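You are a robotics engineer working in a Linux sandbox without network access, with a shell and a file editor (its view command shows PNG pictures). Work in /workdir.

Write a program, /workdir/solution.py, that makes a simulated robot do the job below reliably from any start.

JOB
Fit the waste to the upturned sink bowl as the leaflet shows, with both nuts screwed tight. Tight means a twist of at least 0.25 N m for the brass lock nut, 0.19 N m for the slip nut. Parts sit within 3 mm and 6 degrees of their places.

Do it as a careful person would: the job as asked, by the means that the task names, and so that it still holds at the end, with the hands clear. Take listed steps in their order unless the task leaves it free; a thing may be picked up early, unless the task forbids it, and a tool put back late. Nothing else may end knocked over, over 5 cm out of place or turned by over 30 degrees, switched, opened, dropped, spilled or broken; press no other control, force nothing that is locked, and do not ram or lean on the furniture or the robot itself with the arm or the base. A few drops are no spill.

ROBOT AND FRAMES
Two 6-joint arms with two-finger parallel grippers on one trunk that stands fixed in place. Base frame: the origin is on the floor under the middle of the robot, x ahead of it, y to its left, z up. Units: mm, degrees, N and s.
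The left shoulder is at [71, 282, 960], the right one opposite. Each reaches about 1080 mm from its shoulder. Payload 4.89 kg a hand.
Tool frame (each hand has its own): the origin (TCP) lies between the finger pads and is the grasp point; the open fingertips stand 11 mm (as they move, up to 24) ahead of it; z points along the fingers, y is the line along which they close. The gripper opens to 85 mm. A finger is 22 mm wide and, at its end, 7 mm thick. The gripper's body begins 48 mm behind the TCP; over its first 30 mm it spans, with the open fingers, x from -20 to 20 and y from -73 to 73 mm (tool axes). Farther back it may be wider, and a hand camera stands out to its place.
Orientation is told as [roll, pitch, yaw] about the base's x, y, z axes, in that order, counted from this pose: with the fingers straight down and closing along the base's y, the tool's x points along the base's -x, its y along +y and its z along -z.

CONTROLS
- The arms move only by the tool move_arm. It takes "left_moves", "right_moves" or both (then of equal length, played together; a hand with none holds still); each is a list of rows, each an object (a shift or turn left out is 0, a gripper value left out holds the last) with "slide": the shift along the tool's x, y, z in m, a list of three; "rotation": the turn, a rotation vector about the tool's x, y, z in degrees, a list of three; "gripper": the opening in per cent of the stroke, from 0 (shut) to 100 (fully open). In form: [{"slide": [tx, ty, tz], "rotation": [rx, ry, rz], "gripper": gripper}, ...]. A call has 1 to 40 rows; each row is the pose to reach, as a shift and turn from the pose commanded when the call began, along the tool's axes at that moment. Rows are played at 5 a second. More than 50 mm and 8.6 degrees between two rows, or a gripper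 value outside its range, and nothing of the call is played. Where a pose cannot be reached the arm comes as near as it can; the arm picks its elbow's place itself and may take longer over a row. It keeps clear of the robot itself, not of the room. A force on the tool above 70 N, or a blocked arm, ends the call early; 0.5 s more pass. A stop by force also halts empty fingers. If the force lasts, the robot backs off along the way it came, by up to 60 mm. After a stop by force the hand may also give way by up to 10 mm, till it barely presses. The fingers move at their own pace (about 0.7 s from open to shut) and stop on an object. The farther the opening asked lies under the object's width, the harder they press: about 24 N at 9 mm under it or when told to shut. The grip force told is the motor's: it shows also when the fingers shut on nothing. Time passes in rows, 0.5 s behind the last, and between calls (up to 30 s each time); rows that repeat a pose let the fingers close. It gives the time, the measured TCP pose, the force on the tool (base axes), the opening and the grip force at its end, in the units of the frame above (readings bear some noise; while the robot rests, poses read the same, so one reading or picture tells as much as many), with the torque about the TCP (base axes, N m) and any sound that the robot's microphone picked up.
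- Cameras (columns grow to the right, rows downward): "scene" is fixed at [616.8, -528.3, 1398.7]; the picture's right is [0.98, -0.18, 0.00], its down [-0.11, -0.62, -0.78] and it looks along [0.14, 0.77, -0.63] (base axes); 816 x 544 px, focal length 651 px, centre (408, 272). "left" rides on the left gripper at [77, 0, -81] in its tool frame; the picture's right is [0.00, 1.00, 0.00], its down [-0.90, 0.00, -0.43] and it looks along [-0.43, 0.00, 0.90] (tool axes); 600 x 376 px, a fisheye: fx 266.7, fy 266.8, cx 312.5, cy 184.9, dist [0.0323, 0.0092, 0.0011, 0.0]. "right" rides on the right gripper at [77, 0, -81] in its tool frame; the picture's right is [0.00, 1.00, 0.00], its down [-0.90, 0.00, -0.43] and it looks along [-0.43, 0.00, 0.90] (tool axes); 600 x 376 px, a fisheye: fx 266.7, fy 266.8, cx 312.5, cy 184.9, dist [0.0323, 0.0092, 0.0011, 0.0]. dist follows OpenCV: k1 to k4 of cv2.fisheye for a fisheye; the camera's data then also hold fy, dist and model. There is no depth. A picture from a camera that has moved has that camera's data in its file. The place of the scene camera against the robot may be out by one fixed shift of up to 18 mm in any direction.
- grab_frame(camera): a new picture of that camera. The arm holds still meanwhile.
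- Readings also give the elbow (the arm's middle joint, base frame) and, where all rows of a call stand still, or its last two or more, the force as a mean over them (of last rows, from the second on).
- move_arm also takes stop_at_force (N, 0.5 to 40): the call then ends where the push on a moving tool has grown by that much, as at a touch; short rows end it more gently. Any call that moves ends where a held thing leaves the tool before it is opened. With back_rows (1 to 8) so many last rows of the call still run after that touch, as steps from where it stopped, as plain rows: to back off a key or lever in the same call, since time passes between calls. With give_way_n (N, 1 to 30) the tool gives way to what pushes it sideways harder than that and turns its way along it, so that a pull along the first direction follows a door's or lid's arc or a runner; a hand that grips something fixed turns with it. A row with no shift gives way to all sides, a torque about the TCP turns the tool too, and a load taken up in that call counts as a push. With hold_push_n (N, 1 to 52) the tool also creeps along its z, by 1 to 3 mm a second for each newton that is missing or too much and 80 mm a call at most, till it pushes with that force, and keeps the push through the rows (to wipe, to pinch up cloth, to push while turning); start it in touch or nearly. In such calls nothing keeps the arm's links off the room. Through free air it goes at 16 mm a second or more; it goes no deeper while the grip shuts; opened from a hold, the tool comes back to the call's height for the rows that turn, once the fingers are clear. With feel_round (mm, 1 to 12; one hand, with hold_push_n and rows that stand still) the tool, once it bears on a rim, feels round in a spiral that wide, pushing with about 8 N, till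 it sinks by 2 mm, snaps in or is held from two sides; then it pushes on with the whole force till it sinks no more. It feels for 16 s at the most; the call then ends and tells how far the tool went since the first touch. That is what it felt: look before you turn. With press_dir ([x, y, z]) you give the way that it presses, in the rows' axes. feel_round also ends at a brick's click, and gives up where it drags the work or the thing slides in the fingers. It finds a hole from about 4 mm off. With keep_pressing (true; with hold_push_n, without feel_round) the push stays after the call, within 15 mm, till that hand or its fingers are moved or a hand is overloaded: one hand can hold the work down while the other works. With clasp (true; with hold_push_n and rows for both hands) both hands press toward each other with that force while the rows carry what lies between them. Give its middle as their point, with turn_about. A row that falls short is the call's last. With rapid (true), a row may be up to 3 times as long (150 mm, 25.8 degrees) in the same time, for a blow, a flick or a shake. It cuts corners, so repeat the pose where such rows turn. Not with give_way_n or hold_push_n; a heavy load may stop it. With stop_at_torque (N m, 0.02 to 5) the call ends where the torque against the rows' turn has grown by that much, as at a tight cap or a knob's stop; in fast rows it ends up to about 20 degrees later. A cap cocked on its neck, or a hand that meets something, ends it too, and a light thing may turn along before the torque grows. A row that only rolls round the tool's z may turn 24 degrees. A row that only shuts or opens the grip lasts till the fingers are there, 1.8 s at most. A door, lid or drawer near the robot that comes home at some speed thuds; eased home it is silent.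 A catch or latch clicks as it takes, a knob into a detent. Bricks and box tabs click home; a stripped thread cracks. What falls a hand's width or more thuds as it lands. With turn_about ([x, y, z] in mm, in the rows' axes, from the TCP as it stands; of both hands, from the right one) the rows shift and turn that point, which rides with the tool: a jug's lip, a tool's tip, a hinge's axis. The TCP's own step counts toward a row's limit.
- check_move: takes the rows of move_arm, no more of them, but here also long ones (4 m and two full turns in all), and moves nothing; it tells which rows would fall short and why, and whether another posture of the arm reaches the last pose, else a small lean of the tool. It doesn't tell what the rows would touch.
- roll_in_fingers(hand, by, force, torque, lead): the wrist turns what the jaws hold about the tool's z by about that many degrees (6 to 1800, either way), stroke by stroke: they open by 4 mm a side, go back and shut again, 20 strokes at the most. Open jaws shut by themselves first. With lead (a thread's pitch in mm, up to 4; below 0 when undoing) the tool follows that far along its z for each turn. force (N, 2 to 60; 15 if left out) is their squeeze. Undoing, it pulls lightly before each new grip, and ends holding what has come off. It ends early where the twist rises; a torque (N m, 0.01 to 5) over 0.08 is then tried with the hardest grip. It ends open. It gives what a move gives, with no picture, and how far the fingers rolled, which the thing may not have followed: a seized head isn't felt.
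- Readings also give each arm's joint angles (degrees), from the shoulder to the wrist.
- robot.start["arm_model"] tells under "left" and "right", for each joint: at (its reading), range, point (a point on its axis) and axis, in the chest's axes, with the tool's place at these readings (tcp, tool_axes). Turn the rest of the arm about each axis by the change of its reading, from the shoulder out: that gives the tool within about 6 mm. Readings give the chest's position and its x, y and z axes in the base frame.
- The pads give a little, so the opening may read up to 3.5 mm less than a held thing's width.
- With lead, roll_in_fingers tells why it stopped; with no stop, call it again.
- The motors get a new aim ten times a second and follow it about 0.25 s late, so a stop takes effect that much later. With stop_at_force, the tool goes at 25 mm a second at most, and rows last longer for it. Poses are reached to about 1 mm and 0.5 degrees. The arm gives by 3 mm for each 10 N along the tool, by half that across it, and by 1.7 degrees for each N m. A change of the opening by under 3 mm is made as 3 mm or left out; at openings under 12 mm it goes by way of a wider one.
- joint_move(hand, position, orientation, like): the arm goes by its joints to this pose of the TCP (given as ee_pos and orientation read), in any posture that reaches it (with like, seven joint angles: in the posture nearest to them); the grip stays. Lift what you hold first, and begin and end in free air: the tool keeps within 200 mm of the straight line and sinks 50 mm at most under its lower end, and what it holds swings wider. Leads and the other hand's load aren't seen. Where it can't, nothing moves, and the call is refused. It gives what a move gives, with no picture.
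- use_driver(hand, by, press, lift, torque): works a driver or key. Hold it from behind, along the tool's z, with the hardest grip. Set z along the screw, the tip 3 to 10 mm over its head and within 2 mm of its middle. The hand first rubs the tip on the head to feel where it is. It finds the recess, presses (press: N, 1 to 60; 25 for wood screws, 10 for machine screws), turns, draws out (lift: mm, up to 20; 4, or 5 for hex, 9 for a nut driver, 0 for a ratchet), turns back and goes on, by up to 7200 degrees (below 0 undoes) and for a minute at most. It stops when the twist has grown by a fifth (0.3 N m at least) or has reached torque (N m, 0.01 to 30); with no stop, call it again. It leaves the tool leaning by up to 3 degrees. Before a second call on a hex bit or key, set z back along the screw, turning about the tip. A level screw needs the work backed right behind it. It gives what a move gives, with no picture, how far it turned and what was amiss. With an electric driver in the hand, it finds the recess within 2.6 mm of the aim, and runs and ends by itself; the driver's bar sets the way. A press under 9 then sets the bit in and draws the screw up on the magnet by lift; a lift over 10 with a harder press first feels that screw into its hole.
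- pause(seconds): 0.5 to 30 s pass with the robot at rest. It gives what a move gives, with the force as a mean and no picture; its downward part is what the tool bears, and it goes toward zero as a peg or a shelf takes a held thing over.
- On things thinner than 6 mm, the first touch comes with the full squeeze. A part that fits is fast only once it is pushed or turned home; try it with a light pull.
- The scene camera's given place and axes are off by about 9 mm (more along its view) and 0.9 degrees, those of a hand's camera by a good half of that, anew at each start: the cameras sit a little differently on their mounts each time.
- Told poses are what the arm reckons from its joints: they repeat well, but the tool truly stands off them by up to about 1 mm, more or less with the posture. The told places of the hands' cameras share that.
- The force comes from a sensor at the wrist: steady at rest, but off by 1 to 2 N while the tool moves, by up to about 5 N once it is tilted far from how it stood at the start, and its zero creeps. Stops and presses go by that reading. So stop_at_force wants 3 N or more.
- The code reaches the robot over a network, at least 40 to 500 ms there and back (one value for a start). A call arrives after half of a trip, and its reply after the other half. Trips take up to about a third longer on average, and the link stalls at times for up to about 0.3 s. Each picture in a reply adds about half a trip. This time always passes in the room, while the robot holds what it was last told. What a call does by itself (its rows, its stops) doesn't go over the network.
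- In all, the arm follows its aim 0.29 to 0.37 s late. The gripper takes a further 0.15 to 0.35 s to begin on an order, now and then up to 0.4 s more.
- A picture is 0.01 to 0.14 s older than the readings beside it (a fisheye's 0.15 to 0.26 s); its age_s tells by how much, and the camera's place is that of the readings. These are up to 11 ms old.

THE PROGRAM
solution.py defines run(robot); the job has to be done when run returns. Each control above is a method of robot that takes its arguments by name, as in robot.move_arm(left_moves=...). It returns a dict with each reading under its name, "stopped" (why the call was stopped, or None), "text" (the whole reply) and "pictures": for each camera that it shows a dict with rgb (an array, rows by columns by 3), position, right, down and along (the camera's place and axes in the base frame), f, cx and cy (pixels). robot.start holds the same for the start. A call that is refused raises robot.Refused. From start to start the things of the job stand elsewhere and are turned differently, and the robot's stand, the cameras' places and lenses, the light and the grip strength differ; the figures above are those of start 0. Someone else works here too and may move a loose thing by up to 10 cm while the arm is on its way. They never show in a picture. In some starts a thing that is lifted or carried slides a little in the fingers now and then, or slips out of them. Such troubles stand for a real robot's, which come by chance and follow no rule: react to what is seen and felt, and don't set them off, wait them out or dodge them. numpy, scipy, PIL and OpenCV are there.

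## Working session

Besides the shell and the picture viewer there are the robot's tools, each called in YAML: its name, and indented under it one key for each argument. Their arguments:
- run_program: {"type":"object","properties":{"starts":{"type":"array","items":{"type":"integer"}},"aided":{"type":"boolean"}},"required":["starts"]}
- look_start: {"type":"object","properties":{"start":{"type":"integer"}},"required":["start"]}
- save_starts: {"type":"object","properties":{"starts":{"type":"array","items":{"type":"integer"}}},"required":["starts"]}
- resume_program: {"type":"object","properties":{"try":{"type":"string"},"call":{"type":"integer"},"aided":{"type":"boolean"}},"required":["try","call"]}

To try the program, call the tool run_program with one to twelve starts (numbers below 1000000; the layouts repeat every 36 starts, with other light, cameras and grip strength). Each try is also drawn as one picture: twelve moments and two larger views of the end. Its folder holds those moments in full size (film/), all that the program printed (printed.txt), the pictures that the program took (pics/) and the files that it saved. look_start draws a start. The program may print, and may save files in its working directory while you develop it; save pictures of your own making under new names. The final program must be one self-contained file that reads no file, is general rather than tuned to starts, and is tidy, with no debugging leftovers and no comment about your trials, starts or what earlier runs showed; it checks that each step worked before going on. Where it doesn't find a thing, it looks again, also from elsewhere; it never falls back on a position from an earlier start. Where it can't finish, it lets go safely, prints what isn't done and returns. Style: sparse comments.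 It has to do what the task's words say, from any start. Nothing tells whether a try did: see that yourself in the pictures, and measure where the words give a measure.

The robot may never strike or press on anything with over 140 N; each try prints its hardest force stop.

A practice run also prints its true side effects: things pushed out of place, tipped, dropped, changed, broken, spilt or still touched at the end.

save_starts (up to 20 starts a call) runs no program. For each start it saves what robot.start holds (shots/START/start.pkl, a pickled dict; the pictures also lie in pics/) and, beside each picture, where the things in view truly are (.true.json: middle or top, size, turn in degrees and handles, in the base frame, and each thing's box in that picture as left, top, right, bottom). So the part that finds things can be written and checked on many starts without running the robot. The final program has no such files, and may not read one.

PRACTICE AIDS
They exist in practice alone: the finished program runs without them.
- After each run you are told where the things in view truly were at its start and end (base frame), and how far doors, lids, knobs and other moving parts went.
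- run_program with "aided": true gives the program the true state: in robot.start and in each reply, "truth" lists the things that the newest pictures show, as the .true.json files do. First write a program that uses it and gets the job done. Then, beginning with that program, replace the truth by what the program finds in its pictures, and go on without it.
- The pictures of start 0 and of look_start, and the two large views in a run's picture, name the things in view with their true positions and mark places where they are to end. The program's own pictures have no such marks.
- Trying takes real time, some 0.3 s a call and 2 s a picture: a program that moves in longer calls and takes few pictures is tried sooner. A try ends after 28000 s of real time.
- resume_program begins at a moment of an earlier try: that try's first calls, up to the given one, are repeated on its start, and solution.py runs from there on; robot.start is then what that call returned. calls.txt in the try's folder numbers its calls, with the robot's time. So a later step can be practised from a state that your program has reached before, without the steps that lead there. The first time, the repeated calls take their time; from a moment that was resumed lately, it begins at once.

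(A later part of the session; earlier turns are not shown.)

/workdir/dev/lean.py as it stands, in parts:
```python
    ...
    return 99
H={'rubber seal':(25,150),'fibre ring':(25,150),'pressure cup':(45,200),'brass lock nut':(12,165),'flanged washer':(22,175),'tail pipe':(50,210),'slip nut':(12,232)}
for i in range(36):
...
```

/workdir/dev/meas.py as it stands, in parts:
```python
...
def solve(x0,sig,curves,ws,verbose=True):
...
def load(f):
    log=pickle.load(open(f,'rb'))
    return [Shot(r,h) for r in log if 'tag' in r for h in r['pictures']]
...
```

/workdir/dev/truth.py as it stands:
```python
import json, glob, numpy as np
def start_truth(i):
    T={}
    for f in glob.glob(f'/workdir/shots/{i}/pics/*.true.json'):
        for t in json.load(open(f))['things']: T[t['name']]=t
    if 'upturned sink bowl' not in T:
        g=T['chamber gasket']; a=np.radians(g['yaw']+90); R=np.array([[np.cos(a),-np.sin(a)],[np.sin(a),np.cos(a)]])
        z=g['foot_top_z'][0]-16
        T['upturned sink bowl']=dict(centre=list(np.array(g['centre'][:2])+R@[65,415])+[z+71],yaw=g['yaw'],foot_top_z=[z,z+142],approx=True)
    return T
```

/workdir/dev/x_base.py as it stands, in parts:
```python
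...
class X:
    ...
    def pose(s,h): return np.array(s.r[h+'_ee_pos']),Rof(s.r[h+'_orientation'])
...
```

View /workdir/v/b.jpg

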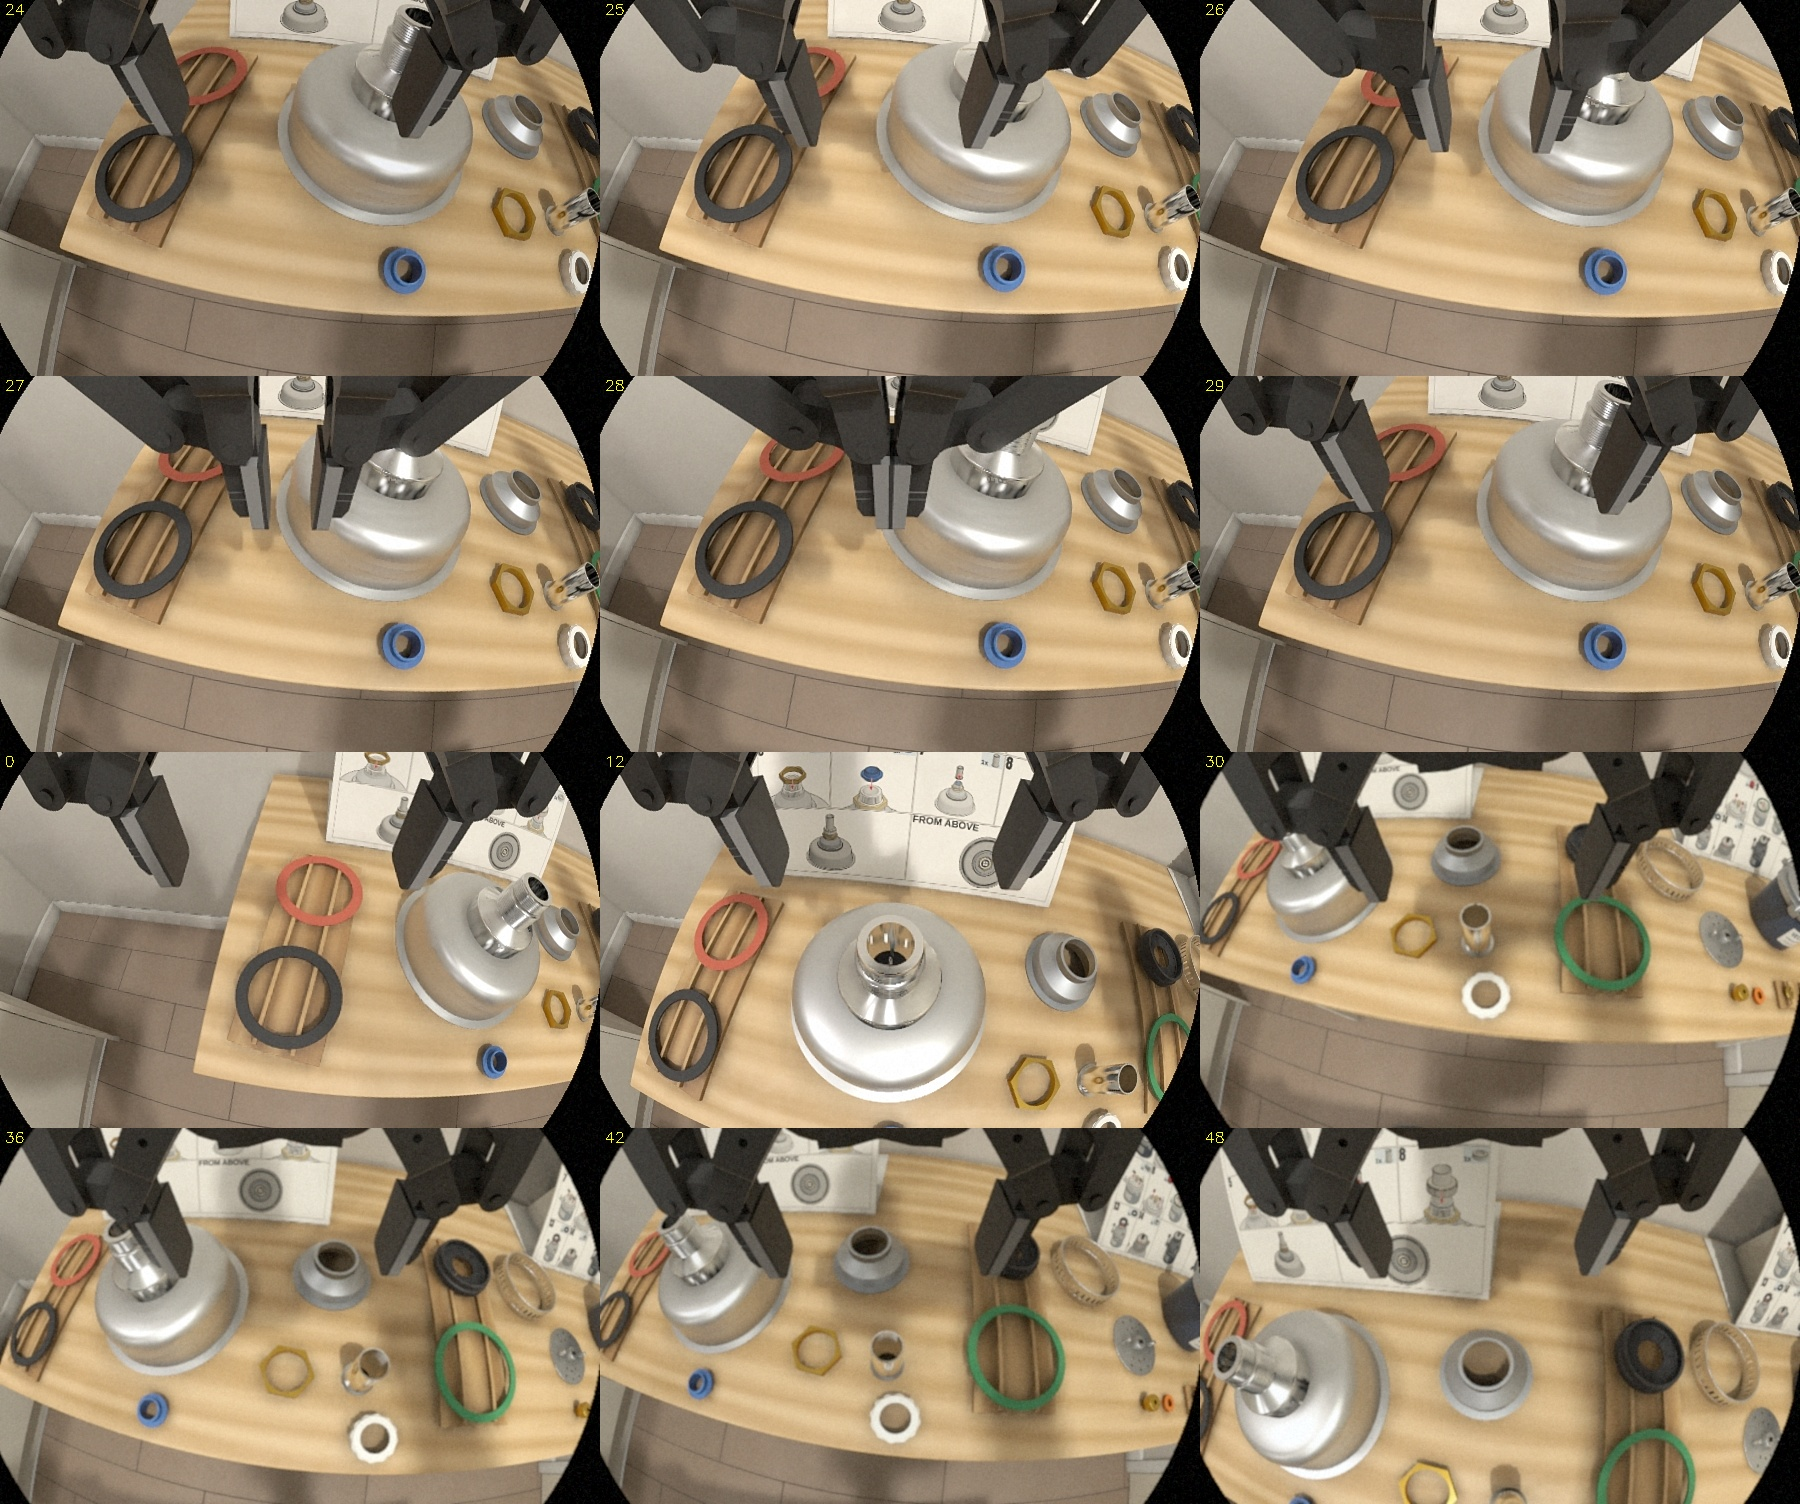

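View /workdir/v/a.jpg

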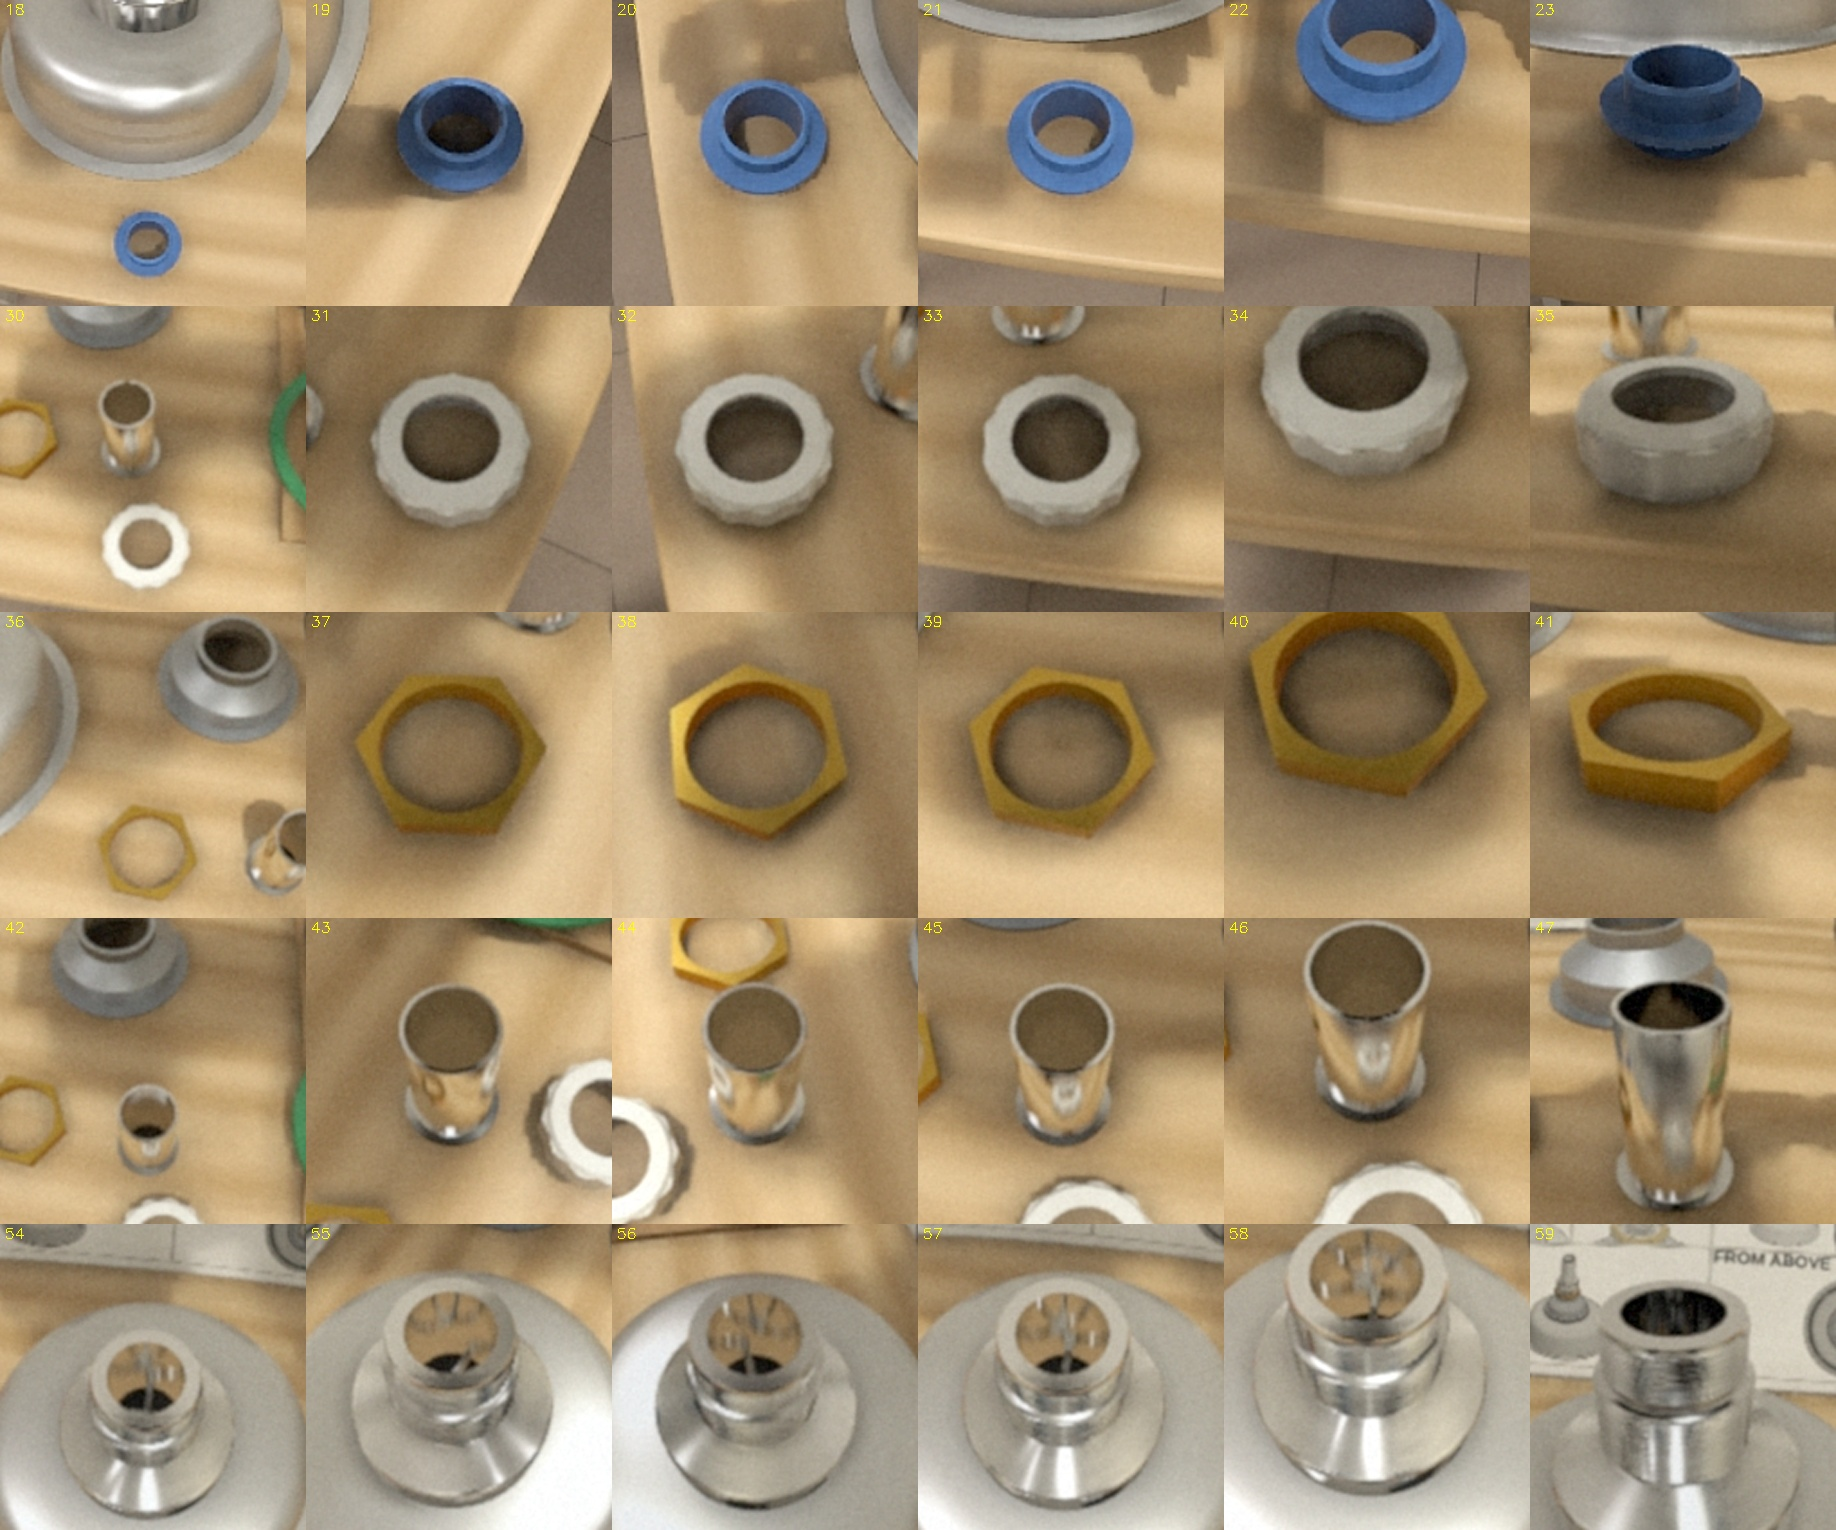

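```bash
mkdir -p /workdir/src && cd /workdir && cat > src/a_model.py <<'E'
"""Fits the waste to the upturned sink bowl and screws both nuts tight.

Lengths are in mm, angles in degrees. A pose is [x, y, z, roll, pitch, yaw]; a frame is its 4 x 4 matrix.
"""
from functools import lru_cache

import cv2
import numpy as np
from numpy.linalg import inv, norm
from scipy.spatial.transform import Rotation


# Frames

def frame(position=(0, 0, 0), axes=np.eye(3)):
    T = np.eye(4)
    T[:3, :3], T[:3, 3] = axes, position
    return T


def nudge(x):
    return frame(x[:3], cv2.Rodrigues(np.radians(x[3:6]))[0])


def apply(T, points):
    return np.asarray(points) @ T[:3, :3].T + T[:3, 3]


def tool_frame(pose):
    return frame(pose[:3], Rotation.from_euler('xyz', pose[3:], degrees=True).as_matrix() * [-1, 1, -1])


def tool_pose(T):
    return np.r_[T[:3, 3], Rotation.from_matrix(T[:3, :3] * [-1, 1, -1]).as_euler('xyz', degrees=True)]


def raised(pose, by):
    return pose + np.array([0, 0, by, 0, 0, 0])


def swung(pose, centre, angle):
    """The pose turned about the vertical through centre."""
    position = centre + apply(nudge([0, 0, 0, 0, 0, angle]), pose[:3] - centre)
    return np.r_[position, pose[3:5], pose[5] + angle]


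def heading(v):
    return np.degrees(np.arctan2(v[1], v[0]))


def toward(angle):
    return np.array([np.cos(np.radians(angle)), np.sin(np.radians(angle)), 0 * angle]).T


def wrapped(angle, period=360):
    return (angle + period / 2) % period - period / 2


def unit(v):
    return v / (norm(v, axis=-1, keepdims=True) + 1e-9)


# The parts

def circle(r, z):
    angle = np.linspace(0, 360, int(np.clip(2.4 * r, 48, 120)), endpoint=False)
    return np.c_[r * toward(angle) + [0, 0, z], toward(angle + 90)]


def polygon(r, z, sides):
    half = r * np.tan(np.pi / sides)
    return np.array([np.r_[r * toward(a) + s * half * toward(a + 90) + [0, 0, z], toward(a + 90)]
                     for a in np.arange(sides) * 360 / sides + 90 for s in np.linspace(-.8, .8, 72 // sides)])


class Shape:
    """A body of revolution: half section (r, z), rims that show as edges, and a band of known hue."""
    CELL, MARGIN = .5, 80

    def __init__(self, section, rims, band=None, hue=None, flats=None):
        section = np.array(section, float)
        self.radius, self.height = section.max(0)
        self.rims, self.band, self.hue, self.flats = rims, band, hue, flats
        self.edges = np.vstack([circle(*rim) for rim in rims] + ([polygon(*flats)] if flats else []))
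        size = np.array([self.height + 2 * self.MARGIN, self.radius + self.MARGIN]) / self.CELL
        solid = np.zeros(size.astype(int), np.uint8)
        cv2.fillPoly(solid, [np.round((section + [0, self.MARGIN]) / self.CELL).astype(np.int32)], 1)
        outside, inside = (cv2.distanceTransform(m, cv2.DIST_L2, 5) for m in (1 - solid, solid))
        self.field = (outside - inside) * self.CELL

    def distance(self, points):
        rows, columns = self.field.shape
        r = np.hypot(points[..., 0], points[..., 1]) / self.CELL + .5
        z = (points[..., 2] + self.MARGIN) / self.CELL + .5
        return self.field[np.clip(z, 0, rows - 1).astype(int), np.clip(r, 0, columns - 1).astype(int)]


BOWL, SEAL, FIBRE, CUP = 'sink bowl', 'rubber seal', 'fibre ring', 'pressure cup'
LOCK, WASHER, PIPE, SLIP = 'lock nut', 'flanged washer', 'tail pipe', 'slip nut'
GASKET, GUARD = 'green gasket', 'splash guard'
ORDER = SEAL, FIBRE, CUP, LOCK, WASHER, PIPE, SLIP

# A hue is the span of (log brightness, log red/green, log blue/green), each counted from the bench's wood.
GREY = (-.9, .9), (-.34, -.12), (.28, .65)
BLACK = (-3, -.7), (-.5, 0), (.1, .8)
SHAPES = {
    BOWL: Shape([(0, 0), (109.6, 0), (109.6, 2.9), (100, 3), (98, 45), (92, 58), (80, 64), (41.6, 64), (41.6, 88),
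                 (23.8, 100), (23.8, 122), (20.3, 122), (20.3, 142), (14.5, 142), (14.5, 100), (0, 100)],
                [(109.6, 2.9), (41.6, 88), (20.3, 142), (14.5, 142)], (60, 84, 64), GREY),
    SEAL: Shape([(43.3, 0), (55.7, 0), (55.7, 4), (43.3, 4)], [(55.7, 4), (43.3, 4)], (46, 53, 4), BLACK),
    FIBRE: Shape([(43.3, 0), (55.7, 0), (55.7, 2), (43.3, 2)], [(55.7, 2), (43.3, 2)], (46, 53, 2),
                 ((-1.3, .4), (.3, 1), (-.1, .5))),
    CUP: Shape([(43, 0), (53.8, 0), (53.8, 2.4), (45.4, 2.4), (45.4, 20), (28, 33), (28, 43), (24.3, 43), (24.3, 32),
                (43, 19)], [(53.8, 2.4), (45.4, 20), (28, 43), (24.3, 43)], (34, 45, 24), GREY),
    LOCK: Shape([(24, 0), (30, 0), (30, 10), (24, 10)], [(24, 10)], (25, 28, 10),
                ((-1.3, .4), (-.05, .3), (-2.5, -.4)), flats=(28, 10, 6)),
    WASHER: Shape([(12, 0), (14, 0), (14, 8.4), (20, 8.4), (20, 11.1), (14, 11.1), (14, 18.6), (12, 18.6)],
                  [(20, 11.1), (14, 18.6), (12, 18.6)], (14, 18, 12), ((-1.8, .3), (-2, -.5), (.65, 1.5))),
    PIPE: Shape([(14.3, 0), (20, 0), (20, 2), (16, 2), (16, 65), (14.3, 65)], [(20, 2), (16, 65), (14.3, 65)]),
    SLIP: Shape([(21, 0), (26, 0), (26, 15), (24.1, 17), (16.4, 17), (16.4, 14), (21, 14)],
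                [(16.4, 17), (25, 16)], (18, 23, 17), ((-.5, 1.2), (-.32, -.08), (.2, .6))),
    GASKET: Shape([(0, 0), (66, 0), (66, 20), (0, 20)], [(66, 20), (56, 20)], (58, 64, 20),
                  ((-1.5, .3), (-2, -.6), (-.2, .4))),
    GUARD: Shape([(0, 0), (54, 0), (54, 36), (0, 36)], [(52, 32)], (25, 48, 30), BLACK),
}


class Thing:
    def __init__(self, name, place, quality=0.):
        self.name, self.shape, self.frame, self.quality = name, SHAPES[name], place, quality

    @property
    def foot(self):
        return self.frame[:3, 3]

    @property
    def middle(self):
        return apply(self.frame, [0, 0, self.shape.height / 2])

    @property
    def tilt(self):
        return np.degrees(np.arccos(np.clip(self.frame[2, 2], -1, 1)))

    def distance(self, points):
        return self.shape.distance((points - self.foot) @ self.frame[:3, :3])


# The gripper

def tip(width):
    """How far the fingertips stand ahead of the TCP."""
    return np.sqrt(57.5 ** 2 - (width / 2 - 5.6) ** 2) - 33


def prism(x0, x1, outline):
    outline = np.array(outline, float)
    loop = np.vstack([np.linspace(a, b, int(norm(b - a) / 7) + 1, endpoint=False)
                      for a, b in zip(outline, np.roll(outline, -1, 0))])
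    return np.vstack([np.c_[np.full(len(loop), x), loop] for x in np.linspace(x0, x1, 3)])


@lru_cache(None)
def gripper(width):
    """Surface points of the hand's convex pieces in the tool frame; the camera comes last."""
    y, z = width / 2, tip(width)
    knuckle = np.array([62 - .07 * (85 - width), -86 + .27 * (85 - width)])
    finger = [prism(-11, 11, [(y, z), (y + 7.5, z), (y + 14, z - 8), (y + 16, z - 38), (y, z - 38)]),
              prism(-13.5, 13.5, [(y + 1, z - 38), (y + 16, z - 32), (y + 31, z - 46), (y + 31, z - 58), (y + 1, z - 52)]),
              prism(-19.5, 19.5, [(y, z - 45), (y + 7, z - 38), (y + 14, z - 47), (22, -82), (5, -78)]),
              prism(-13.5, 13.5, [(y + 18, z - 50), (y + 24, z - 42), (y + 33, z - 47), knuckle + [11, 2], knuckle - [12, 8]])]
    palm = prism(-20, 20, [(-20, -48), (20, -48), (43, -78), (-43, -78)])
    camera = prism(55, 105, [(-25, -72), (25, -72), (25, -125), (-25, -125)])
    return finger + [piece * [1, -1, 1] for piece in finger] + [palm, camera]


def pad_edges(width):
    y, z, lines = width / 2 - .08, tip(width) - .68, []
    for a, b, count in (((-10.63, y, z - 30), (-10.63, y, z - 3), 20), ((-8.5, y, z), (7, y, z), 14),
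                        ((8.85, y + 1.5, z), (8.85, y + 5.5, z), 6)):
        lines.append(np.c_[np.linspace(a, b, count), np.tile(unit(np.subtract(b, a)), (count, 1))])
    return np.vstack(lines + [line * [1, -1, 1, -1, 1, -1] for line in lines])
E
cat > src/b_vision.py <<'E'


# Pictures

class Camera:
    """What is learnt about one camera: how it truly sits on its mount, and how it shows the bench's wood."""

    def __init__(self):
        self.error = np.zeros(6)
        self.wood = None


def told_frame(picture):
    axes = np.array([picture['right'], picture['down'], picture['along']]).T
    return frame(picture['position'], Rotation.from_matrix(axes).as_matrix())


def sample(image, pixels, how=cv2.INTER_LINEAR):
    grid = np.asarray(pixels, np.float32)
    values = cv2.remap(image, grid.reshape(-1, grid.shape[-2], 2), None, how)
    return values.reshape(grid.shape[:-1] + image.shape[2:])


def grain(image, floor):
    """Edge direction as a double-angle vector, whose length nears 1 on a clear edge."""
    gx, gy = (cv2.Sobel(image, cv2.CV_32F, *d, scale=1 / 8) for d in ((1, 0), (0, 1)))
    xx, yy, xy = (gx * gx).sum(2), (gy * gy).sum(2), (gx * gy).sum(2)
    return np.dstack([xx - yy, 2 * xy]) / (xx + yy + floor ** 2)[..., None]


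class Shot:
    def __init__(self, picture, camera, tool=None, width=None):
        self.lens, self.camera, self.tool, self.width = picture, camera, tool, width
        self.told = told_frame(picture)
        self.image = cv2.GaussianBlur(np.asarray(picture['rgb'], np.float32), (0, 0), .6)
        self.logs = np.log(self.image + 12)
        self.grain = grain(self.logs, .05)
        red, green, blue = np.log(cv2.GaussianBlur(self.image, (0, 0), .7) + 4).transpose(2, 0, 1)
        self.tones = np.dstack([(red + green + blue) / 3, red - green, blue - green])
        self.clear = self.unblocked()

    @property
    def frame(self):
        return self.told @ nudge(self.camera.error)

    @property
    def eye(self):
        return self.frame[:3, 3]

    def project(self, points, error=None):
        T, lens = self.frame if error is None else self.told @ nudge(error), self.lens
        local = (points - T[:3, 3]) @ T[:3, :3]
        if 'dist' in lens:
            radius = np.hypot(local[..., 0], local[..., 1]) + 1e-9
            angle = np.arctan2(radius, local[..., 2])
            scale = angle * np.polyval([*lens['dist'][::-1], 1], angle ** 2) / radius
        else:
            scale = 1 / np.maximum(local[..., 2], 1)
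        return local[..., :2] * scale[..., None] * [lens['f'], lens.get('fy', lens['f'])] + [lens['cx'], lens['cy']]

    def unblocked(self):
        mask = np.ones(self.image.shape[:2], np.uint8)
        if self.tool is not None:
            rows, columns = np.indices(mask.shape)
            mask[np.hypot(columns - self.lens['cx'], rows - self.lens['cy']) > 1.12 * self.lens['f']] = 0
            for piece in gripper(round(self.width))[:-1]:
                pixels = np.round(self.project(apply(self.tool, piece))).astype(np.int32)
                cv2.fillConvexPoly(mask, cv2.convexHull(pixels), 0)
        return cv2.erode(mask, np.ones((7, 7)), borderValue=0).astype(np.float32)

    def trace(self, edges, place, error=None):
        """Pixels and picture normals of the edge points of something at place."""
        points = apply(place, edges[:, :3])
        pixels = self.project(points, error)
        along = unit(self.project(points + .1 * edges[:, 3:] @ place[:3, :3].T, error) - pixels)
        return pixels, along[:, ::-1] * [1, -1]

    def sees(self, points, things):
        seen = sample(self.clear, self.project(points)) > .99
        rays = unit(self.eye - points)
        steps = np.r_[1.5:30:1, 30:min(220, norm(self.eye - points, axis=1).min()):1.5]
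        for thing in things:
            aside = norm(np.cross(thing.middle - points, rays), axis=1)
            near = seen & (aside < np.hypot(thing.shape.radius, thing.shape.height / 2))
            seen[near] = thing.distance(points[near, None] + steps[:, None] * rays[near, None]).min(1) > 0
        return seen

    def snap(self, pixels, normals, span, rising=False):
        """Moves each pixel along its normal onto the best edge within span."""
        t = np.arange(-span - 1, span + 1.01, .25)
        line = pixels[:, None] + t[:, None] * normals[:, None]
        along = (normals[:, ::-1] * [-1, 1])[:, None]
        profile = sum(sample(self.image, line + s * along, cv2.INTER_CUBIC) for s in (-1.5, 0, 1.5)) / 3
        step, t = profile[:, 4:] - profile[:, :-4], t[2:-2]
        slope = np.maximum(0, step.sum(2) / 1.7) if rising else norm(step, axis=2)
        mid = slope[:, 1:-1]
        peaks = mid * (mid >= slope[:, 2:]) * (mid > slope[:, :-2]) * np.exp(-(t[1:-1] / span) ** 2)
        best, each = peaks.argmax(1) + 1, np.arange(len(pixels))
        before, at, after = (slope[each, best + k] for k in (-1, 0, 1))
        shift = t[best] + np.clip((before - after) / np.minimum(before - 2 * at + after, -1e-6), -1, 1) / 8
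        return pixels + shift[:, None] * normals, peaks.max(1) > 4

    def hue_match(self, hue, pixels):
        low, high = np.array(hue, np.float32).T
        tones = sample(self.tones, pixels) - self.camera.wood
        miss = (tones - np.clip(tones, low, high)) / np.float32([.25, .08, .12])
        return np.exp(-(miss ** 2).sum(-1))
E
cat > dev/lib.py <<'E'
import glob, pickle, sys, json
sys.path.insert(0,'/workdir/dev')
for f in sorted(glob.glob('/workdir/src/*.py')): exec(compile(open(f).read(),f,'exec'))
from truth import start_truth
np.set_printoptions(precision=2,suppress=True,linewidth=200)
TN={BOWL:'upturned sink bowl',SEAL:SEAL,FIBRE:FIBRE,CUP:CUP,LOCK:'brass lock nut',WASHER:WASHER,PIPE:PIPE,SLIP:SLIP,GASKET:'chamber gasket',GUARD:'splash guard'}
def tfoot(T,n):
    t=T.get(TN[n]); return None if t is None else np.r_[t['centre'][:2],t['foot_top_z'][0]-(16 if n in (GASKET,GUARD) else 0)]
def start(i): return pickle.load(open(f'/workdir/shots/{i}/start.pkl','rb'))
def rpose(r,h): return np.r_[r[h+'_ee_pos'],r[h+'_orientation']]
def mont(L,out,nc):
    L=list(L)
    while len(L)%nc: L.append(L[0]*0)
    cv2.imwrite(out,np.vstack([np.hstack(L[i:i+nc]) for i in range(0,len(L),nc)]))
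E
cat > dev/t1.py <<'E'
exec(open('/workdir/dev/lib.py').read())
import meas
for h in ('left','right'):
    M=[]
    for i in range(36):
        s=start(i); m=inv(tool_frame(rpose(s,h)))@told_frame(s['pictures'][h]); M.append(np.r_[m[:3,3],Rotation.from_matrix(m[:3,:3]).as_euler('xyz',degrees=True)])
    print(np.mean(M,0),np.std(M,0))
    im=np.max([start(i)['pictures'][h]['rgb'].mean(2) for i in range(36)],0); p=s['pictures'][h]
    rr,cc=np.indices(im.shape); d=np.hypot(cc-p['cx'],rr-p['cy'])/p['f']; print(h,p['f'],p['cx'],p['cy'],p['dist'],[(round(a,2),int(im[(d>a)&(d<a+.01)&(rr<200)].mean())) for a in np.arange(1.08,1.26,.02)])
print({k:v for k,v in s['pictures']['scene'].items() if k!='rgb'})
print({n:(t['size'],t['foot_top_z']) for i in (1,2,3,5,14) for n,t in start_truth(i).items() if 'size' in t})
log=pickle.load(open('runs/005_start19/log.pkl','rb')); old=meas.load('runs/005_start19/log.pkl'); L=[]
for h in ('left','right'):
    ss=[s for s in old if s.h==h and s.tag=='fingers' and s.w>30]
    x,_=meas.solve(np.zeros(6),[4,4,8,.5,.5,.5],lambda x:[(s,x,pad_edges(s.w)[:,:3],pad_edges(s.w)[:,3:],1,True) for s in ss],[20,20,12,8,4,2,2]); print(x)
    cam=Camera(); cam.error=x
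    for s in [s for s in old if s.h==h and s.tag=='fingers']:
        n=Shot(s.pic,cam,frame(s.p,s.R),s.w); im=(255*(s.rgb[:,:,::-1]/255.)**.5).astype(np.uint8); im[n.clear<.5,2]=200; L.append(im[::-1,::-1])
mont(L,'v/a.jpg',3)
E
python dev/t1.py
```

```text
[ 78.03  -0.14 -82.96 -25.48   0.    89.98] [0.15 0.16 0.13 0.07 0.05 0.06]
left 266.7 312.5 184.9 [0.03 0.01 0.   0.  ] [(np.float64(1.08), 176), (np.float64(1.1), 176), (np.float64(1.12), 174), (np.float64(1.14), 177), (np.float64(1.16), 179), (np.float64(1.18), 113), (np.float64(1.2), 3), (np.float64(1.22), 3), (np.float64(1.24), 3)]
[ 76.57   0.58 -83.14 -25.49  -0.    89.98] [0.69 0.13 1.28 0.07 0.05 0.06]
right 266.7 312.5 184.9 [0.03 0.01 0.   0.  ] [(np.float64(1.08), 177), (np.float64(1.1), 177), (np.float64(1.12), 178), (np.float64(1.14), 180), (np.float64(1.16), 183), (np.float64(1.18), 129), (np.float64(1.2), 3), (np.float64(1.22), 3), (np.float64(1.24), 3)]
{'position': array([ 192.7,  651.7, 1362.4]), 'right': array([-0.71, -0.7 ,  0.  ]), 'down': array([-0.42,  0.42, -0.81]), 'along': array([ 0.56, -0.57, -0.59]), 'f': 747.3, 'cx': 408.0, 'cy': 272.0, 'age_s': 0.111}
{'rubber seal': ([110.0, 110.0, 4.0], [753.0, 757.0]), 'fibre ring': ([110.0, 110.0, 2.0], [753.0, 755.0]), 'pressure cup': ([106.0, 106.0, 43.0], [737.0, 780.0]), 'flanged washer': ([39.0, 39.0, 18.0], [737.0, 756.0]), 'tail pipe': ([39.0, 39.0, 65.0], [737.0, 802.0]), 'brass lock nut': ([56.0, 65.0, 10.0], [737.0, 747.0]), 'slip nut': ([52.0, 52.0, 17.0], [737.0, 754.0]), 'upturned sink bowl': ([220.0, 220.0, 142.0], [737.0, 879.0]), 'ring board': ([100.0, 270.0, 16.0], [737.0, 753.0]), 'sink waste leaflet': ([420.0, 193.0, 265.0], [734.0, 999.0]), 'chamber gasket': ([132.0, 132.0, 4.0], [753.0, 757.0]), 'knurled hub nut': ([25.0, 25.0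, 22.0], [737.0, 759.0]), 'gasket board': ([110.0, 290.0, 16.0], [737.0, 753.0]), 'steel turntable': ([102.0, 102.0, 19.0], [737.0, 757.0]), 'splash guard': ([92.0, 92.0, 22.0], [753.0, 775.0]), 'grind ring': ([117.0, 117.0, 34.0], [737.0, 771.0])}
n 298 med 0.122
[ 1.29  0.91 17.65 -0.31  0.05 -0.54]
n 316 med 0.157
[-1.86  2.94  2.86  0.13  0.    0.6 ]
```

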